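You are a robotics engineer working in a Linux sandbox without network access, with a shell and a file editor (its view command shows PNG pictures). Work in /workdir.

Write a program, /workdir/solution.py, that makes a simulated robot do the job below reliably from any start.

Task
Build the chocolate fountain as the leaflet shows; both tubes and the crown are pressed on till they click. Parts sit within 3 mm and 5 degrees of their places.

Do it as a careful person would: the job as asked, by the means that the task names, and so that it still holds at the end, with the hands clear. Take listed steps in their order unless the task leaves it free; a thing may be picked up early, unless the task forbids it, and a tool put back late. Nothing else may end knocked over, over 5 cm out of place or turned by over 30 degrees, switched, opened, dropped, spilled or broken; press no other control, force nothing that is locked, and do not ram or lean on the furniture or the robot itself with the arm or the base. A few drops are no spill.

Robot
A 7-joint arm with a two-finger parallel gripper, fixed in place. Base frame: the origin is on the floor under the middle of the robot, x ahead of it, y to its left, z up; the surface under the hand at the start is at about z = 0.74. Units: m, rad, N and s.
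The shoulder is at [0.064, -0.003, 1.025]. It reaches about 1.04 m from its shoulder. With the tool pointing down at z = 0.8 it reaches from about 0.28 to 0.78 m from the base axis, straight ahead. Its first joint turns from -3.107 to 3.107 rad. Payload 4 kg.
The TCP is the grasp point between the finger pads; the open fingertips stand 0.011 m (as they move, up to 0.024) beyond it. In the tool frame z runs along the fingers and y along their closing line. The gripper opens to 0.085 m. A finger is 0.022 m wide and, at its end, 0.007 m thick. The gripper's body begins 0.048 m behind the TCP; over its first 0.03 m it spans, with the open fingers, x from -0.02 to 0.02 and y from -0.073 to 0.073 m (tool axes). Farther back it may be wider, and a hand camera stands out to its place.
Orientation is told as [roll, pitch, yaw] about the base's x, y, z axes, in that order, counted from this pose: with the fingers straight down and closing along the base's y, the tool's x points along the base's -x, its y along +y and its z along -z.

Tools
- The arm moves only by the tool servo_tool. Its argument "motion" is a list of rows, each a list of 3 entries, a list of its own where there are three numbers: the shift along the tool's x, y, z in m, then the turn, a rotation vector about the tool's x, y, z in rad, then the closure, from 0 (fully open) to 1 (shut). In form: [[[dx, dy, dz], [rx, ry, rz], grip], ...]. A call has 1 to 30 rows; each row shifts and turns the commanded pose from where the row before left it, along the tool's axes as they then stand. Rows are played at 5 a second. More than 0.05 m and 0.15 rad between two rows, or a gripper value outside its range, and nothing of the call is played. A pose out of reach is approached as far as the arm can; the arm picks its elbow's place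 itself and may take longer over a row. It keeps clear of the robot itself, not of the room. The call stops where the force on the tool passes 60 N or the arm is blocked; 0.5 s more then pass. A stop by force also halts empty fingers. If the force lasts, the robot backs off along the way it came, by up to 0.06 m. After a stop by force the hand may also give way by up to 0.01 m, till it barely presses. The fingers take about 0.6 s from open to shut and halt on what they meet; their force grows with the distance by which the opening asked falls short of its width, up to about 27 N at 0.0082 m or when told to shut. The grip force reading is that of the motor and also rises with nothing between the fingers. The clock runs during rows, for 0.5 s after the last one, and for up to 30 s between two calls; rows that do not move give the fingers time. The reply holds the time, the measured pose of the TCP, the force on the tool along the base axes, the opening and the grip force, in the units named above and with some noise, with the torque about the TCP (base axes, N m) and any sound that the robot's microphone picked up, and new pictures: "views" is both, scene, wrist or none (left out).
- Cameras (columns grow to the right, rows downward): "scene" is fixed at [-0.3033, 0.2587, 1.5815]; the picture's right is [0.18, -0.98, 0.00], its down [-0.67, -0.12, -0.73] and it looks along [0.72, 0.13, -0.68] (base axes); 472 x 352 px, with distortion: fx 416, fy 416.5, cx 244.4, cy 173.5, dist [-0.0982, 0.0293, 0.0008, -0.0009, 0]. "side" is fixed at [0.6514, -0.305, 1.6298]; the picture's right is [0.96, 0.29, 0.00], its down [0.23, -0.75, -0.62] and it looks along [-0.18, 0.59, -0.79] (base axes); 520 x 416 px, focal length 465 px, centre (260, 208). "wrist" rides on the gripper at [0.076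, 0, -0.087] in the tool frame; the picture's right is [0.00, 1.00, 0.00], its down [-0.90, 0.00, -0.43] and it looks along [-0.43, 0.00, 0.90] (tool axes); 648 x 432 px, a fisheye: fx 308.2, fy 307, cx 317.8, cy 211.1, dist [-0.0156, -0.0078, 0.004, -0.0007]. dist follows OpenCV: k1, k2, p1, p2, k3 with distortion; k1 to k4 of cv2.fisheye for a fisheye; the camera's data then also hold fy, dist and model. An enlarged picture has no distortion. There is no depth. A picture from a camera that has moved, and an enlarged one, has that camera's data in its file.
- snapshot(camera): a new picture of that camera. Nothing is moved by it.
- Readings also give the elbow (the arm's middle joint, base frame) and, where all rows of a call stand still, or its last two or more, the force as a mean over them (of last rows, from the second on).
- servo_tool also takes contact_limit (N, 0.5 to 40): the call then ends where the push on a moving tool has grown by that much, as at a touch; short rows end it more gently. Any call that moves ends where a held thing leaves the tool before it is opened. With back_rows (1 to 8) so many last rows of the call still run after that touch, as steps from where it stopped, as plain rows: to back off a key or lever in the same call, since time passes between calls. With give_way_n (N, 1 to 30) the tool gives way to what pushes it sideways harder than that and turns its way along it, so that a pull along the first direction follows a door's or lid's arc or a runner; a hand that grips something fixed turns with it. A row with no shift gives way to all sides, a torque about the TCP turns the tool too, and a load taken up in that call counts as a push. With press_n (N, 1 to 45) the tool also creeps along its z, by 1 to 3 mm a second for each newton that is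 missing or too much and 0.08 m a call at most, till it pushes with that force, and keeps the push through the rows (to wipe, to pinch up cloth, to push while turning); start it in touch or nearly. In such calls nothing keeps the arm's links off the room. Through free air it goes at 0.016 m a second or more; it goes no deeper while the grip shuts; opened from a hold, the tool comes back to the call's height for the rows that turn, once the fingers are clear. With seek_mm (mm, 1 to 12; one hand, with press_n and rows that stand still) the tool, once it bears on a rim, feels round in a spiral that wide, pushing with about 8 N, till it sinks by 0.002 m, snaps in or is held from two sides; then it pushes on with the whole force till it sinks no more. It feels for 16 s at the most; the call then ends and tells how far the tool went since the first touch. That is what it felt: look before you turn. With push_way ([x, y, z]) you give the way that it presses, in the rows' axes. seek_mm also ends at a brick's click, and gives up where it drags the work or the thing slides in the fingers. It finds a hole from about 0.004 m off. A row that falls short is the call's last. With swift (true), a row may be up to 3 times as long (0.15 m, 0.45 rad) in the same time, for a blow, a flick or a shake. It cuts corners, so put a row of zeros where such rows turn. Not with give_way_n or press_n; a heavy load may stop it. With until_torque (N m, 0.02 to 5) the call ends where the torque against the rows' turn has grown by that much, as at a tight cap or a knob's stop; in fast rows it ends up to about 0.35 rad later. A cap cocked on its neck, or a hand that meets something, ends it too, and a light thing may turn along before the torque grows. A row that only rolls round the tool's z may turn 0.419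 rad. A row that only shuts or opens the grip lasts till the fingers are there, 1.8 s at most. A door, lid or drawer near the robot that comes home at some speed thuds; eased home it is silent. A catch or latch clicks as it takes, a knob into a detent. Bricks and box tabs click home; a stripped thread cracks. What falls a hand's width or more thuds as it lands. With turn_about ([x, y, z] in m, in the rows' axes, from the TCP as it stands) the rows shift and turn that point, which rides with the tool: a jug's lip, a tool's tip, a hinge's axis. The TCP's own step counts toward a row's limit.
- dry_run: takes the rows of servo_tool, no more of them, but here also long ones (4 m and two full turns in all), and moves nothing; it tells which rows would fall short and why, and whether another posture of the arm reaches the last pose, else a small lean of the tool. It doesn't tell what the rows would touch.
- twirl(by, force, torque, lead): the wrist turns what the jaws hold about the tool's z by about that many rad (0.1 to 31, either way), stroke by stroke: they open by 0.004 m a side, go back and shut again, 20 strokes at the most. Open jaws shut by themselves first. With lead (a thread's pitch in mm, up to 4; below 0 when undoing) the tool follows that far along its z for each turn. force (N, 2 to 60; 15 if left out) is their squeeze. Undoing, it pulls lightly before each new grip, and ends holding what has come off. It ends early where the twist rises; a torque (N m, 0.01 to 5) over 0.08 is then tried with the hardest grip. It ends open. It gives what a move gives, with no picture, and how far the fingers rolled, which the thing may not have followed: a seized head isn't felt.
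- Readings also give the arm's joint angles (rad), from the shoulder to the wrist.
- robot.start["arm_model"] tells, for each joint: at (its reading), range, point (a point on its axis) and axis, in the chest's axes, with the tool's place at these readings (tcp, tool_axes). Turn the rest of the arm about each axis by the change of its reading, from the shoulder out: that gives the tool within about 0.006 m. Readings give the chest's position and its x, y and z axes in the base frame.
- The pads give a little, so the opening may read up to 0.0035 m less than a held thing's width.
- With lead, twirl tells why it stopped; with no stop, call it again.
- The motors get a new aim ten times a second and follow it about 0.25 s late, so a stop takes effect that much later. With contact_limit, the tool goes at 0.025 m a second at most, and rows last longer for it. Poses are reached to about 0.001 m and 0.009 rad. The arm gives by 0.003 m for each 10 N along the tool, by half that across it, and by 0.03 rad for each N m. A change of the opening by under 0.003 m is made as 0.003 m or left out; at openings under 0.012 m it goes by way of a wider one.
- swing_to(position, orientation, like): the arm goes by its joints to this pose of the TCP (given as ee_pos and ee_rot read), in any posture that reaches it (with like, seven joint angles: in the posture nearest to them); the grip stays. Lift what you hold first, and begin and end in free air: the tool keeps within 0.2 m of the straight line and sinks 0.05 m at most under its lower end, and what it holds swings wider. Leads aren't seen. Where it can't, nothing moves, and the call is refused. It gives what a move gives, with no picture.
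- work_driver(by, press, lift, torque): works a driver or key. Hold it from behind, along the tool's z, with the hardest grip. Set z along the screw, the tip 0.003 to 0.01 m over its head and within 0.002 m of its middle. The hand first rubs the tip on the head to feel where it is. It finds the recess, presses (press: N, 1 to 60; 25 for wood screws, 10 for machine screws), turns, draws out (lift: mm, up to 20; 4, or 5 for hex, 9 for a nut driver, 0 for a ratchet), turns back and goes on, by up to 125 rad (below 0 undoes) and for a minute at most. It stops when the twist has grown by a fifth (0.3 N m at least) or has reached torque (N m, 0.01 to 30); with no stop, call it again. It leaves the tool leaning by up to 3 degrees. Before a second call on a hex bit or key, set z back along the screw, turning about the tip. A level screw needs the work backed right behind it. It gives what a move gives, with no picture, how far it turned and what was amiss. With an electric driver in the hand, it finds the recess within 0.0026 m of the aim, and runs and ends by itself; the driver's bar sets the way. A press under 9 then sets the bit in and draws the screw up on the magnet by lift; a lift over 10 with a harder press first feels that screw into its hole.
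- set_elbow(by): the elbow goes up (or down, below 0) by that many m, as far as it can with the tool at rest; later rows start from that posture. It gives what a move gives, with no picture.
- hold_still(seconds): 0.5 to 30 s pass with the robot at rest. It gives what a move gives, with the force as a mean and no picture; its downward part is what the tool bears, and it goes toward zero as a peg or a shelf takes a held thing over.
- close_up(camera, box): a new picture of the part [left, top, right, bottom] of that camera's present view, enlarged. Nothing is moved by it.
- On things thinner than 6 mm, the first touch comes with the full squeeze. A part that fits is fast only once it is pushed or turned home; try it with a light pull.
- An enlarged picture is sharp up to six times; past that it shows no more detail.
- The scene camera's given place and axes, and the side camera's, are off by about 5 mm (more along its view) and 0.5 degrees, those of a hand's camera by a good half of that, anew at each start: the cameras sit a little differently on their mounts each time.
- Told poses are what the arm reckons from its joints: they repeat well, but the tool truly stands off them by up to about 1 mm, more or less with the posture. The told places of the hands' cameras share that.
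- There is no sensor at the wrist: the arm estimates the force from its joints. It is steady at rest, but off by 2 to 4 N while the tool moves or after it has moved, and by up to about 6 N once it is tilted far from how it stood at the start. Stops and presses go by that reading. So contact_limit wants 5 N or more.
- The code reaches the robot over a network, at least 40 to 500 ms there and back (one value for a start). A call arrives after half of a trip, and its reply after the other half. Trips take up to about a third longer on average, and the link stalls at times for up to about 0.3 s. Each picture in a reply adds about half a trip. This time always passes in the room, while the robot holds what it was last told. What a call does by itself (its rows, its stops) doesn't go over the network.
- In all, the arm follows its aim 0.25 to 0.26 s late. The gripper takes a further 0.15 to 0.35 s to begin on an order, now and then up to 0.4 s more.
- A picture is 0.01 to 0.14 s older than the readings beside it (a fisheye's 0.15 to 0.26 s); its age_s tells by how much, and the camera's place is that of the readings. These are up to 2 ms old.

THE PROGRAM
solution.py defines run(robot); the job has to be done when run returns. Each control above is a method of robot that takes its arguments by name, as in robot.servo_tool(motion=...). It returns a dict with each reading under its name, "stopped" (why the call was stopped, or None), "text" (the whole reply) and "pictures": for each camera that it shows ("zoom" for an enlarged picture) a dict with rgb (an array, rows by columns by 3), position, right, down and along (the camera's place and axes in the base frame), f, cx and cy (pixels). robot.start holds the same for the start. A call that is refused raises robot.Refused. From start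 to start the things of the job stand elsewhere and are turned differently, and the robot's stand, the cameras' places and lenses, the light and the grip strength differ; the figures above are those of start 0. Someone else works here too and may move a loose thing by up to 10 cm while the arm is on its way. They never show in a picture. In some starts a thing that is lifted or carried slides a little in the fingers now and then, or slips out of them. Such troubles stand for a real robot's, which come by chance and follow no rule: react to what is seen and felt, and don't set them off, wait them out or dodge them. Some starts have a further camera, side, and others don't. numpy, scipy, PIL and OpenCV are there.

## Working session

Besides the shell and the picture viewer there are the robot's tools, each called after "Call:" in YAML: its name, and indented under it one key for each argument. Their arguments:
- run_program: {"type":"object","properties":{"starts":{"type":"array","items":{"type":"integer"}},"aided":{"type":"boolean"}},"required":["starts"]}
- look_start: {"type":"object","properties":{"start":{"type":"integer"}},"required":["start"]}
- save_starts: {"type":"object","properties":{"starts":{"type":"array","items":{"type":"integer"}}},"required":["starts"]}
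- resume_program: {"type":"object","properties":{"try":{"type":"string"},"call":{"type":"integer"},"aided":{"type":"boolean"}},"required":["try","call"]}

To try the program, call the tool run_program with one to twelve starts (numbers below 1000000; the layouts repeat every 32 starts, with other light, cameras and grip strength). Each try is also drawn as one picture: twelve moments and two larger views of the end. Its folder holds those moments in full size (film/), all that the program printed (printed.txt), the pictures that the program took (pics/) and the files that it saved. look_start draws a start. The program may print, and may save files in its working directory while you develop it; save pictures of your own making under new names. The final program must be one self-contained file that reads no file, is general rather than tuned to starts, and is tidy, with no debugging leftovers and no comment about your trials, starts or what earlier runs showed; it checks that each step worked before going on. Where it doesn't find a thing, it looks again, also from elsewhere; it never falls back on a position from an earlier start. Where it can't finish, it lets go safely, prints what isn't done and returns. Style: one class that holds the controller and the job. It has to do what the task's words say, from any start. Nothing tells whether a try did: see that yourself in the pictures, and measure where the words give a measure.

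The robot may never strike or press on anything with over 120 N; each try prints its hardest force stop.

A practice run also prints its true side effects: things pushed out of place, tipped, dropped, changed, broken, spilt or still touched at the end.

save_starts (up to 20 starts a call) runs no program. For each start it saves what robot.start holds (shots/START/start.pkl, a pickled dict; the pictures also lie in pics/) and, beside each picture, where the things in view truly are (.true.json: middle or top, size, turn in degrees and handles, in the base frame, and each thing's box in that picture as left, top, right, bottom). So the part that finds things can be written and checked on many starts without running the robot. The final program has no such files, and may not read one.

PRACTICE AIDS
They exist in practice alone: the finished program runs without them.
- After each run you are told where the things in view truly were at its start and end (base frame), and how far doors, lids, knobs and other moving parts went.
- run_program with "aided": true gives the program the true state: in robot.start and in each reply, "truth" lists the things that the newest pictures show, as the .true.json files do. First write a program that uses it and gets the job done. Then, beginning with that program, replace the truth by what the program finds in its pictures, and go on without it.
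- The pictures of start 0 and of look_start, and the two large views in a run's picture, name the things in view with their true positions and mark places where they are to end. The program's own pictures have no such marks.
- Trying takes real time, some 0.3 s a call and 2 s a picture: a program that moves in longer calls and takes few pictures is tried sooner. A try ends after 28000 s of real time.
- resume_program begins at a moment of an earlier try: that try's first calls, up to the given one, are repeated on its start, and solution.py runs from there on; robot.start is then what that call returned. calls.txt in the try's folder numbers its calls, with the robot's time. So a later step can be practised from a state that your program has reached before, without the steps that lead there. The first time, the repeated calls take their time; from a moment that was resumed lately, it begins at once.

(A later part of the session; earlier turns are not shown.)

```bash
cd /workdir && sed -n 481,1008p dev/p4_job.py
```

```text
            return
        self.travel(tool)
        view = self.sift(self.zoom_on(part, fits[0].pose, 0.03))
        for fit in fits[:5]:
            again = self.fit_twins(view, part, fit.pose, eye, 0.008)
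            if self.is_borne(part, again.pose):
                yield (merit(fit) + merit(again)) / 2, again.pose

    def search_fallen(self, part):
        """Looks round where it was last seen for a part that may lie any way, also on other things."""
        self.set_gap(0)
        place = np.r_[self.last_seen[part.name][:2], TABLE] + circle(0.03, 0, 5)[self.surveys % 5]
        self.overlook(0.92 * place, 0.48)
        spots = [place, *(place + circle(1.7 * WINDOW, 0, 7))]
        spots += [spot for spot in hints(self.snapshot(), part)
                  if self.is_near(spot) and norm((spot - place)[:2]) > 2 * WINDOW][:3]
        groups = []
        for fit in sorted((fit for spot in spots for fit in self.guesses(part, spot)), key=merit, reverse=True):
            near = [group for group in groups if norm(middle(part, group[0].pose) - middle(part, fit.pose)) < 0.04]
            near[0].append(fit) if near else groups.append([fit])
        score, pose = max((find for group in groups[:3] for find in self.confirm(part, group)),
                          key=lambda find: find[0], default=(0, None))
        if score > FOUND[None] * self.strictness:
            self.note(part, pose)

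    def find(self, *parts):
        """Makes sure that the places of these parts are known."""
        if self.unvisited or any(part.name not in self.places for part in parts):
            self.survey()
        for part in parts:
            if part.name not in self.places and part.name in self.last_seen and part is not BASE:
                self.search_fallen(part)
            if part.name not in self.places:
                self.strictness = max(0.9 * self.strictness, 0.7)
                raise RuntimeError(f'the {part.name} is nowhere to be seen')

    def calibrate(self):
        """Works out how the camera really sits on the hand by looking at the base with the wrist turned."""
        self.find(BASE)
        top = self.places[BASE.name][:3, 3] + BASE_TOP * Z
        looks = [(0.2, -1.5), (0.1, -2.0), (0.1, 0.0), (0.1, 2.0), (0.2, 1.5)]
        paths = np.array([[shift(top) @ turn(Z, self.bearing(top)) @ turn(Y, -lean) @ turn(X, np.pi)
                           @ shift(-distance * Z) @ turn(Z, spin) for distance, spin in looks]
                          for lean in np.array([0, 8, -8, 16, 24, 32]) * DEG])
        cameras, spots = [], []
        for tool in paths[np.argmax(np.isfinite(self.strain(paths[:, :, None]).sum(axis=1)))]:
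            self.travel(tool)
            view = self.zoom_on(BASE, self.places[BASE.name])
            found = self.fit(view, BASE, self.places[BASE.name], freedom(7, 7, 5))
            if found.score < STILL_THERE:
                self.forget(BASE)
                raise RuntimeError('the base is no longer where it was')
            cameras.append(view.pose @ inv(self.mount))
            spots.append(carry(cameras[-1] @ inv(view.pose) @ found.pose, BASE_TOP * Z[None])[0])
        mount, top, miss = solve_mount(cameras, spots, TABLE + BASE_TOP)
        require(miss < 2 * MM, 'the looks at the base do not agree')
        self.mount = mount
        self.note(BASE, shift(top))

    def find_pin(self):
        """Measures how the square pin is turned."""
        if not self.held:
            self.set_gap(0.085)
        yaws = []
        for height, aside in ((0.28, 0.0), (0.31, 0.02), (0.31, -0.02), (0.34, 0.0)):
            self.overlook(self.places[BASE.name][:3, 3] + aside * Y, height + 0.12 * bool(self.held))
            require(self.check_fountain(), 'the fountain is no longer where it was')
            base = self.places[BASE.name]
            view = self.zoom(carry(base, PIN.cloud))
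            found = max((self.fit(view, PIN, base @ turn(Z, yaw * DEG), freedom(1, 1, 1, yaw=8))
                         for yaw in range(0, 90, 10)), key=lambda fit: fit.score)
            yaw = np.exp(4j * np.arctan2(found.pose[1, 0], found.pose[0, 0]))
            agreeing = [other for other in yaws if abs(np.angle(yaw / other)) < 4 * 3 * DEG]
            if agreeing:
                self.pin_yaw = np.angle(yaw + agreeing[0]) / 4
                return self.note(BASE, base)
            yaws.append(yaw)
        raise RuntimeError('the turn of the pin cannot be made out')

    def fountain_edges(self, view, tool, base):
        edges = [self.visible(view, tool, part, seat_pose(part, base))
                 for part in (BASE, *self.built) if part is not AUGER]
        return tuple(np.vstack(column) for column in zip(*edges))

    def fit_fountain(self):
        """Fits all that is built so far in an enlarged picture; None where too little of it shows."""
        base = self.places[BASE.name]
        points = self.fountain_edges(self.view_from(self.tool), self.tool, base)[0]
        if len(points) < 60:
            return None
        view = self.zoom(np.vstack([points + 0.012 * way for way in (X, -X, Y, -Y)]))
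        return match(view, lambda moved: self.fountain_edges(view, self.tool, moved), base, base[:3, 3],
                     freedom(4, 4, 1))

    def check_fountain(self, least=STILL_THERE):
        """Measures the fountain's place anew from where the camera is; tells whether it was there."""
        found = self.fit_fountain()
        if found and found.score > least:
            self.note(BASE, found.pose)
        else:
            self.forget(BASE)
        return BASE.name in self.places

    def measure(self, part):
        """Measures a loose part's pose anew from where the camera is."""
        in_stand = part is AUGER and not self.auger_is_loose
        thing = STAND if in_stand else part
        view = self.zoom(np.vstack([carry(self.places[one.name], one.cloud) + 0.015 * way
                                    for one in (part, thing) for way in (X, -X, Y, -Y)]))
        found = self.fit_at_rest(view, thing, self.places[thing.name])
        if found.score > STILL_THERE:
            self.note(thing, found.pose)
            if not in_stand:
                return found.pose
            found = max((self.fit(view, AUGER, self.places[AUGER.name] @ turn(Z, spin * DEG),
                                  freedom(1, 1, 1, 0.7, 0.7)) for spin in range(0, 360, 90)), key=lambda fit: fit.score)
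            if found.score > STILL_THERE:
                self.note(AUGER, found.pose)
                return found.pose
            thing, self.auger_is_loose = AUGER, True
        self.forget(thing)
        raise RuntimeError(f'the {thing.name} is no longer where it was')

    def locate(self, part):
        """Makes sure that the part, and the things around it, are where they are thought to be."""
        self.find(BASE, part)
        self.overlook(middle(part, self.places[part.name]))
        view = self.snapshot()
        for thing in (STAND, *STEPS):
            pose = self.places.get(thing.name)
            if pose is None or thing in self.built or (thing is AUGER and not self.auger_is_loose):
                continue
            found = self.fit_at_rest(view, thing, pose)
            whole = len(outline(thing, pose, view.pose[:3, 3])[0])
            if found.count < 0.6 * whole or norm(pose[:2, 3] - view.pose[:2, 3]) > 0.35:
                continue
            if found.score < FOUND[thing.tint] or thing is AUGER or not is_resting(thing, pose):
                found = self.fit_at_rest(self.zoom_on(thing, pose), thing, pose)
            if found.score > STILL_THERE:
                self.note(thing, found.pose)
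            else:
                self.forget(thing)
        self.search(view)
        self.find(BASE, part)

    def check_grip(self, gain=1.2, pitches=(0, -8, 8, -16, 16)):
        """Measures how the held part sits in the fingers; tells whether the picture agrees.

        The earlier measure stands unless one fits better by the gain.
        """
        part, pose = self.held, self.tool @ self.grip
        view = self.zoom_on(part, pose, 0.012)
        pivot = carry(pose, np.mean(self.band[:2]) * MM * Z[None])[0]
        still = self.fit(view, part, pose, freedom(0.03, 0.03, 0.03, frame=self.tool))
        if still.count < 80:
            return True
        play = freedom(3, 0.5, 3, 0.5, 3, 0.5, frame=self.tool)
        for trials in (pitches, range(-56, 57, 8)):
            found = max((self.fit(view, part, twisted(pose, np.r_[0 * Z, pitch * DEG * self.tool[:3, 1]], pivot),
                                  play, pivot) for pitch in trials), key=merit)
            if max(found.score, still.score) > 0.3:
                break
        if found.score > max(STILL_THERE, still.score * gain):
            self.grip = inv(self.tool) @ found.pose
        return max(found.score, still.score) > STILL_THERE

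    # ------------------------------------------------------------ planning

    def load(self):
        return (self.held, self.grip) if self.held else None

    def clear_height(self):
        """The height at which a part's foot passes over the fountain."""
        return TABLE + max(part.seat * MM + part.height for part in (BASE, *self.built)) + 0.04

    def rise(self, part, pose):
        """How far a part has to be lifted from the pose to come free."""
        return max(self.clear_height() - pose[2, 3], 0.03) if clearance(part, pose) > 0.05 else LIFT

    def way_out(self, part, pose):
        """The move that lifts a part free, also from under the rim of the seated basin."""
        away = (carry(pose, part.cloud) - self.places[BASE.name][:3, 3]) * [1, 1, 0]
        away = away[norm(away).argmin()]
        under = max(BASIN.radius + 0.006 - norm(away), 0) if self.built and clearance(part, pose) < 0.02 else 0
        return self.rise(part, pose) * Z + 1.5 * under * away / norm(away)

    def seats(self, part):
        """The poses that the part may have in the fountain."""
        return seat_pose(part, self.places[BASE.name]) @ SPINS[::9 if part is AUGER else 1]

    def parkings(self, part, pose):
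        """The ways to rest the part, each at any spin, on the free places that the wide parts have left."""
        points, reach = self.obstacles([part.name]), np.hypot(part.radius, part.height / 2) + 0.015
        spots = [spot for spot in self.vacated if norm(points[:, :2] - spot[:2]).min() > reach]
        tilts = sorted((rest * DEG for rest in part.rests if rest < 180), key=lambda tilt: abs(np.cos(tilt) - pose[2, 2]))
        return [resting(part, spot, tilt, self.bearing(spot) + yaw * DEG) @ SPINS for tilt in tilts for spot in spots
                for yaw in ((180, 150, 210, 120, 240, 90, 270, 0, 45, 315) if tilt else (0,))]

    def plan_put(self, part, grip, gap, goals):
        """The cost of putting the part at one of the goals with this grip, and the best of them."""
        tools = goals @ inv(grip)
        paths = np.stack([shift(self.rise(part, goals[0]) * Z) @ tools, shift(0.04 * Z) @ tools, tools,
                          tools @ shift(-STANDOFF / 2 * Z), tools @ shift(-STANDOFF * Z)], axis=1)
        cost, index = self.easiest(paths, gap, self.obstacles([part.name]))
        return cost, None if index is None else goals[index]

    def plan_take(self, part, pose, goals, band=None):
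        """The best grip (the part's pose in the tool frame), opening and band for moving the part to a goal, if any."""
        band, standing = band or part.bands[0], abs(pose[2, 2]) > 0.9
        spins = turn(Z, 0.0 if standing else np.arctan2(pose[2, 1], pose[2, 0])) @ SPINS
        options = [(lean, style) for lean in np.arange(-175, 180, 5) * DEG for style in GRIPS]
        holds = np.vstack([spins @ grip_pose(band, lean, style[1]) for lean, style in options])
        tools = pose @ holds
        paths = np.stack([tools, tools @ shift(-STANDOFF / 2 * Z), shift(self.way_out(part, pose)) @ tools,
                          tools @ shift(-STANDOFF * Z)], axis=1)
        costs = self.strain(paths) + np.repeat([1.5 * abs(lean) + 0.3 * (lean < 0 and standing) + style[2]
                                                + 3 * (lean > UNSEEN and part is AUGER) for lean, style in options],
                                               len(spins))
        costs += 3 * np.abs(tools[:, 2, 1]) + 0.9 * np.arccos(np.clip(-tools[:, 2, 2], -1, 1)) * (not upright(pose))
        costs[(tools[:, 2, 2] > -0.4 * (clearance(part, pose) < 0.05)) | (np.abs(tools[:, 2, 1]) > 0.55)] = np.inf
        points = np.vstack([self.obstacles([part.name]), carry(pose, part.cloud)])
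        best, choice, putting = np.inf, None, {}
        for index in np.argsort(costs):
            if costs[index] >= best - 0.2:
                break
            gap = band[2] * MM + options[index // len(spins)][1][0]
            key = index // len(spins) if len(goals) == len(SPINS) else index
            if np.isfinite(putting.get(key, 0)):
                cost = costs[index] + self.crowding(paths[index], gap, points)
                if cost < best and key not in putting:
                    putting[key] = self.plan_put(part, inv(holds[index]), gap, goals)[0]
                if cost + putting.get(key, 0) < best:
                    best, choice = cost + putting[key], (inv(holds[index]), gap, band)
        return choice

    # ------------------------------------------------------------ handling

    def take(self, part, grip, gap, band):
        """Grips the part and lifts it."""
        planned = self.places[part.name]
        self.travel(planned @ inv(grip) @ shift(-STANDOFF * Z))
        self.opening = gap
        self.set_gap(gap)
        for back in (0.04, 0.0, None):
            pose = self.measure(part)
            require(norm(middle(part, pose) - middle(part, planned)) < 0.015
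                    and pose[:3, 2] @ planned[:3, 2] > np.cos(15 * DEG), f'the {part.name} has shifted')
            tool = shortest_move(part, planned, pose) @ planned @ inv(grip)
            if back is not None:
                require(self.glide(tool @ shift(-back * Z), step=0.005, contact_limit=TOUCH + 1),
                        f'the hand met something on its way to the {part.name}')
            if back == 0:
                self.settle_at(tool)
        require(norm((tool - self.tool)[:3, 3]) < 0.004, f'the {part.name} has shifted')
        self.set_gap(0)
        if abs(self.gap - band[2] * MM) > 0.004:
            self.forget(part if part is not AUGER or self.auger_is_loose else STAND)
            raise RuntimeError(f'the fingers did not close on the {part.name}')
        self.held, self.grip, self.band, self.origin = part, inv(self.tool) @ pose, band, self.places.pop(part.name)
        self.auger_is_loose |= part is AUGER
        if part.radius > 0.045 and clearance(part, pose) < 0.02:
            self.vacated.append(middle(part, pose))
        self.nudge(self.way_out(part, pose), step=0.01)
        self.check_grip(gain=1.0)

    def height_over(self, goal):
        return (self.tool @ self.grip)[2, 3] - goal[2, 3]

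    def line_up(self, goal, height):
        """The tool pose that holds the part at this height over the goal."""
        return shift(height * Z) @ goal @ inv(self.grip)

    def look_past_load(self, hover):
        """Measures the fountain's place from as near to the hover pose as the load does not hide it."""
        part = BASIN if self.built else BASE
        place = self.places[part.name]
        offsets = sorted(0.04 * (np.array(list(np.ndindex(11, 11, 3))) - [5, 5, 0]), key=norm)
        points = self.obstacles()
        for tool in shift(offsets) @ hover:
            if np.isfinite(self.strain(tool[None])):
                edges = self.visible(self.view_from(tool), tool, part, place)[0]
                if ((norm(edges[:, :2] - place[:2, 3]) > 0.055).sum() > 90
                        and self.room(tool, self.gap, points, self.load()).min() > 0.03):
                    self.travel(tool)
                    break
        else:
            self.overlook(place[:3, 3])
        require(self.check_fountain(), 'the fountain is no longer where it was')

    def bring_over_fountain(self, part):
        """Holds the part over its seat, clear of the fountain; gives the pose that it is to have there."""
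        self.find(BASE)
        if part is AUGER and self.pin_yaw is None:
            self.find_pin()
        goal = self.plan_put(part, self.grip, self.opening, self.seats(part))[1]
        if goal is None or self.band != part.bands[0]:
            self.put_down()
            raise RuntimeError(f'the {part.name} cannot be seated with this grip')
        hover = self.rise(part, goal)
        self.look_past_load(self.line_up(goal, hover))
        goal[:2, 3] = self.places[BASE.name][:2, 3]
        self.check_grip()
        if norm((self.line_up(goal, hover) - self.tool)[:3, 3]) > 0.015:
            self.travel(self.line_up(goal, hover))
            self.check_grip()
        self.glide(self.line_up(goal, hover), step=0.005)
        return goal

    def sink(self, goal, height):
        """Lowers the held part straight down to this height over the goal; tells whether nothing held it up."""
        for limit in (TOUCH, TOUCH + 3):
            if self.nudge((height - self.height_over(goal)) * Z, step=0.003, contact_limit=limit):
                return True
            if self.height_over(goal) < max(height, 0) + 0.004:
                break
        return False

    def pass_gate(self, part, goal, gate):
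        """Leads the held part into the close fit that begins at this height, feeling around for it if need be."""
        trials = [np.eye(4)] + list(shift(circle(1.8 * MM, 0, 6)[[0, 3, 1, 4, 2, 5]]))
        if part is AUGER:
            trials[1:1] = turn(Z, np.array([10, -10, 20, -20, 30, -30, 40, -40]) * DEG)
        depth = 0.01 if part is AUGER else 0.006
        for trial in trials:
            require(self.glide(self.line_up(goal @ trial, gate + 0.005), step=0.005, contact_limit=TOUCH),
                    f'the {part.name} caught on the fountain')
            require(self.check_grip(pitches=(0,)), f'the {part.name} sits askew in the fingers')
            self.settle_at(self.line_up(goal @ trial, gate + 0.005), self.grip[:3, 3])
            slack = 3 * MM if self.sink(goal, gate - depth) else MM
            if self.height_over(goal) < gate - depth + slack:
                return goal @ turn(rotvec(trial))
            self.nudge((gate + 0.005 - self.height_over(goal)) * Z, step=0.003)
            if trial is trials[0]:
                found = self.fit_fountain()
                require(not found or found.score > STILL_THERE, 'the fountain does not seem to be where it was')
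        raise RuntimeError(f'the {part.name} caught on the fountain')

    def seat(self, part):
        """Brings the held part over the fountain, lowers it onto its seat and lets go of it."""
        goal = self.bring_over_fountain(part)
        snaps = self.snaps
        for gate in part.gates:
            goal = self.pass_gate(part, goal, gate * MM)
        if part is CROWN:
            self.press_home(part, CROWN_PUSH, 0.009)
        if part is not CROWN or self.snaps == snaps:
            require(not self.sink(goal, -0.012), f'the {part.name} met no seat')
        require(self.height_over(goal) < 0.006, f'the {part.name} caught on the fountain')
        if part is AUGER:
            self.centre_auger(goal)
        elif part.clicks and part is not CROWN:
            self.press_home(part, TUBE_PUSH)
            self.grip = inv(self.tool) @ goal
            require(self.snaps > snaps, f'the {part.name} did not click')
        self.let_go(goal)

    def centre_auger(self, goal):
        """Turns the auger gently till its socket bears on the pin, and back to the middle of its play."""
        for angle in (2 * SOCKET_PLAY, -SOCKET_PLAY):
            self.glide(twisted(self.aim, np.r_[np.zeros(3), angle * Z], goal[:3, 3]), step=0.005)

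    def loose_joints(self):
        """How many joints of what is built, and of the part in the hand, are not fast."""
        return max(sum(part.clicks for part in (*self.built, self.held) if part) - self.snaps + self.pops, 0)

    def press_home(self, part, hardest, deepest=0.008):
        """Pushes down, a little harder each time, till all joints have clicked or the fingers slide."""
        push, height = self.reply['ft_force'][2], self.tool[2, 3]
        step = 0.0007 if part is CROWN else 0.002
        for _ in range(25):
            if not self.loose_joints() or self.reply['ft_force'][2] - push > hardest or height - self.tool[2, 3] > deepest:
                break
            self.nudge(-step * Z, step=0.001)

    def ease_off(self):
        if self.tool[2, 3] - self.aim[2, 3] > 0.0015:
            self.nudge((self.tool[2, 3] - self.aim[2, 3]) * Z, step=0.003)

    def let_go(self, pose):
        """Eases off, opens the fingers and draws the hand back from the part, which is now at the pose."""
        self.ease_off()
        self.places[self.held.name] = pose
        self.held = None
        self.set_gap(self.opening)
        self.glide(self.aim @ shift(-STANDOFF * Z), step=0.01)

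    def press_on(self, part, gap, height, hardest):
        """Presses on a part of the fountain with the fingertips, which meet it at this height over its foot."""
        self.find(BASE)
        above = shift((self.clear_height() - TABLE - part.seat * MM - height) * Z)
        for lean in np.arange(0, 41, 4) * DEG:
            corner = [0.011 * np.sign(lean), 0, -fingertip(gap)]
            hold = shift(height * Z) @ turn(Y, -lean) @ turn(X, np.pi) @ shift(corner)
            tools = self.seats(part) @ hold
            strain = self.strain(np.stack([tools, above @ tools], axis=1))
            if np.isfinite(strain.min()):
                break
        require(np.isfinite(strain.min()), f'the {part.name} cannot be reached')
        self.travel(above @ tools[strain.argmin()])
        self.opening = gap
        self.set_gap(gap)
        require(self.check_fountain(), 'the fountain is no longer where it was')
        tool = self.seats(part)[strain.argmin()] @ hold
        require(self.glide(shift(0.008 * Z) @ tool, step=0.005, contact_limit=TOUCH), 'the hand met the fountain')
        self.settle_at(shift(0.008 * Z) @ tool)
        require(not self.nudge(-0.022 * Z, step=0.003, contact_limit=TOUCH), f'the fingers missed the {part.name}')
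        self.press_home(part, hardest)
        self.ease_off()
        self.nudge((above @ tool - self.aim)[2, 3] * Z, step=0.005)

    def secure(self):
        """Presses again where a click is missing: on the small tier for the tubes, and on the crown's rim."""
        for part, gap, height, hardest in ((SMALL_TIER, 0.062, 0.01, 30), (CROWN, 0.043, 0.024, CROWN_PUSH)) * 2:
            if part in self.built and self.loose_joints():
                self.press_on(part, gap, height, hardest)
        require(not self.loose_joints(), 'a joint has not clicked')

    def put_down(self, goals=None):
        """Sets the held part down on the table: at one of the goals, else on a free place or where it was."""
        part = self.held
        choices = [goals] if goals is not None else self.parkings(part, self.origin)
        if goals is None and clearance(part, self.origin) < 0.02:
            choices = [self.origin[None]] + choices
        plans = (self.plan_put(part, self.grip, self.opening, choice) for choice in choices)
        goal = next((goal for _, goal in plans if goal is not None), None)
        require(goal is not None, f'there is no place to put the {part.name} down')
        self.travel(self.line_up(goal, LIFT))
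        self.check_grip()
        self.glide(self.line_up(goal, 0.02), step=0.005, contact_limit=TOUCH)
        self.sink(goal, -0.006)
        require(self.height_over(goal) < 0.006, f'something is in the way of the {part.name}')
        self.let_go(goal)

    def move_closer(self, part):
        """Moves a part that no grip would bring to its seat to a place from where one does."""
        pose = self.places[part.name]
        for band in part.bands:
            for goals in self.parkings(part, pose) if self.plan_take(part, pose, pose[None], band) else []:
                plan = self.plan_take(part, pose, goals, band)
                if plan and self.plan_take(part, goals[0], self.seats(part)):
                    self.take(part, *plan)
                    return self.put_down(goals)
        raise RuntimeError(f'the {part.name} cannot be reached')

    def draw_back(self):
        """Takes the hand out from among the things: straight up with a load, else backwards with the fingers open."""
        if self.held:
            self.nudge(max(self.clear_height() - (self.tool @ self.grip)[2, 3], 0) * Z, step=0.008)
        elif self.tool[2, 3] < self.clear_height() + 0.06:
            self.set_gap(max(self.opening, self.gap))
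            self.glide(self.aim @ shift(-STANDOFF * Z), step=0.01)

    # ------------------------------------------------------------ the job

    def is_seated(self, part):
        """Whether the present view shows the part on its seat."""
        seat = self.places.get(part.name, self.seats(part)[0])
        view = self.zoom_on(part, seat)
        found = max((self.fit(view, part, seat @ turn(Z, spin * DEG), freedom(1.5, 1.5, 3, 1.5, 1.5))
                     for spin in range(0, 360, 90 if part is AUGER else 360)), key=lambda fit: fit.score)
        off = middle(part, found.pose) - middle(part, self.seats(part)[0])
        return found.score > STILL_THERE and np.abs(off).max() < 0.003 and found.pose[2, 2] > np.cos(4 * DEG)

    def check_seated(self, part):
        """Looks at the part that was just let go, from elsewhere too if need be."""
        for height, aside in ((None, 0), (0.26, 0.05), (0.3, -0.08)):
            if height:
                self.overlook(self.places[BASE.name][:3, 3] + aside * Y, part.seat * MM + part.height + height)
                require(self.check_fountain(), 'the fountain is no longer where it was')
            if self.is_seated(part):
                return self.built.append(part)
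        raise RuntimeError(f'the {part.name} does not sit right')

    def add(self, part):
        """Does one step of the leaflet."""
        if not self.held:
            if part is AUGER and self.pin_yaw is None:
                self.find(BASE)
                self.find_pin()
            self.locate(part)
            plan = self.plan_take(part, self.places[part.name], self.seats(part))
            if not plan:
                self.move_closer(part)
                self.locate(part)
                plan = self.plan_take(part, self.places[part.name], self.seats(part))
                require(plan, f'the {part.name} cannot be reached')
            self.take(part, *plan)
        self.seat(part)
        self.check_seated(part)

    def insist(self, step, *arguments):
        """Runs a step, drawing back and starting it anew after a mishap; tells whether it got done."""
        self.strictness = 1.0
        for attempt in range(ATTEMPTS):
            try:
                if attempt:
                    self.draw_back()
                if self.held and attempt % 3 == 2:
                    self.put_down()
                step(*arguments)
                return True
            except (RuntimeError, self.robot.Refused) as trouble:
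                print(f'Mishap: {trouble}.')
        return False

    def withdraw(self):
        """Frees the hand and takes it well above the table."""
        if self.held:
            self.draw_back()
            self.put_down()
        self.nudge(max(TABLE + 0.36 - self.tool[2, 3], 0) * Z, step=0.02)

    def build(self):
        self.withdraw()
        if self.insist(self.calibrate):
            for part in STEPS:
                if not self.insist(self.add, part):
                    break
                if part in (SMALL_TIER, CROWN):
                    self.insist(self.secure)
        self.insist(self.withdraw)
        undone = [f'the {part.name} is not in place' for part in STEPS if part not in self.built]
        undone += ['a joint has not clicked'] * bool(self.loose_joints())
        print(f"Not done: {', '.join(undone)}." if undone else 'The fountain is built.')


def run(robot):
    FountainBuilder(robot).build()
```

```bash
cd /workdir && ls runs | tail -20; cat dev/flip.py; cat dev/sum.sh; cat dev/lg.sh; ls runs/035_start275 | head -30; cat runs/035_start275/printed.txt | head -40
```

```text
030_start44
030_start45
030_start6
032_start11
033_start19
034_start259
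034_start263
034_start266
034_start268
034_start270
034_start272
034_start275
034_start278
034_start283
034_start284
035_start275
035_start295
035_start300
035_start310
035_start316

# ---- DEV flip the crown, lay a tube against the base
class Flipper(Dev):
    def add(s,part):
        if part is AUGER and not getattr(s,'flipped',0):
            s.flipped=1
            for i in range(10):
                try:
                    s.locate(CROWN); pose=s.places['crown']
                    if pose[2,2]<-0.9: break
                    s.take(CROWN,*s.plan_take(CROWN,pose,pose[None]))
                    if pose[2,2]>0.9: s.glide(twisted(s.aim,np.r_[0,0,0,s.aim[:3,1]*0.25],s.aim[:3,3]))
                    c=float(np.clip(1-(s.gap+0.012)/0.085,0,1))
                    s.robot.servo_tool(motion=[[[0,0,0],[0,0,0],c]]*6); s.robot.servo_tool(motion=[[[0,0,0],[0,0,0],1.0]]*4)
                    s.robot.snapshot(camera='scene'); t=s.robot.truth.get('steel crown'); _log('    LANDED',t and (t['centre'],t['tilt']))
                    s.pause()
                except RuntimeError as e:
                    _log('   flip',e); s.draw_back()
        Dev.add(s,part)
def run(robot):
    b=Flipper(_Proxy(robot)); t0=_time.process_time()
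    try: b.build()
    except Exception:
        _log(_tb.format_exc()); print(_tb.format_exc()[-300:])
    _log('END t %.0f calls %d cpu %.0f'%(b.reply['t'],b.robot.n,_time.process_time()-t0))
#!/bin/bash
for d in /workdir/runs/$1_start*; do echo -n "${d##*start}: "; grep "LANDED\|HEARD\|EXC\|>press_on\|REFUSED\|>move_closer\|>put_down\|Traceback" $d/log.txt | sed -E -e 's/^ *#([0-9]+) .*HEARD (.*)/#\1:\2/' -e 's/^ *#([0-9]+) .*REFUSED.*/#\1:REF/' -e "s/.*EXC in (\w+) \w+\('(.*)'\)/[\1: \2]/" -e 's/^>+//' | tr '\n' ' '; echo; done
#!/bin/bash
# usage: lg.sh run 'from regex' 'to regex'
awk -v a="$2" -v b="$3" '$0~a&&!d{p=1} p&&b!=""&&$0~b{p=0;d=1} p' /workdir/runs/$1/log.txt | sed -e 's/  */ /g' -e 's/\[ /[/g' -e 's/, /,/g' | cut -c1-190
calls.txt
film
film.png
log.txt
ov_038_basin.jpg
ov_040_basin.jpg
ov_046_basin.jpg
ov_049_basin.jpg
ov_054_basin.jpg
ov_057_basin.jpg
ov_060_basin.jpg
ov_071_basin.jpg
ov_080_crown.jpg
ov_082_crown.jpg
ov_089_crown.jpg
ov_092_crown.jpg
ov_111_crown.jpg
ov_113_crown.jpg
ov_115_crown.jpg
ov_118_crown.jpg
ov_137_crown.jpg
ov_139_crown.jpg
ov_141_crown.jpg
ov_156_crown.jpg
ov_158_crown.jpg
ov_161_crown.jpg
ov_176_crown.jpg
ov_178_crown.jpg
ov_181_crown.jpg
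ov_196_crown.jpg
Mishap: the small tier slipped out of the fingers.
The fountain is built.
```

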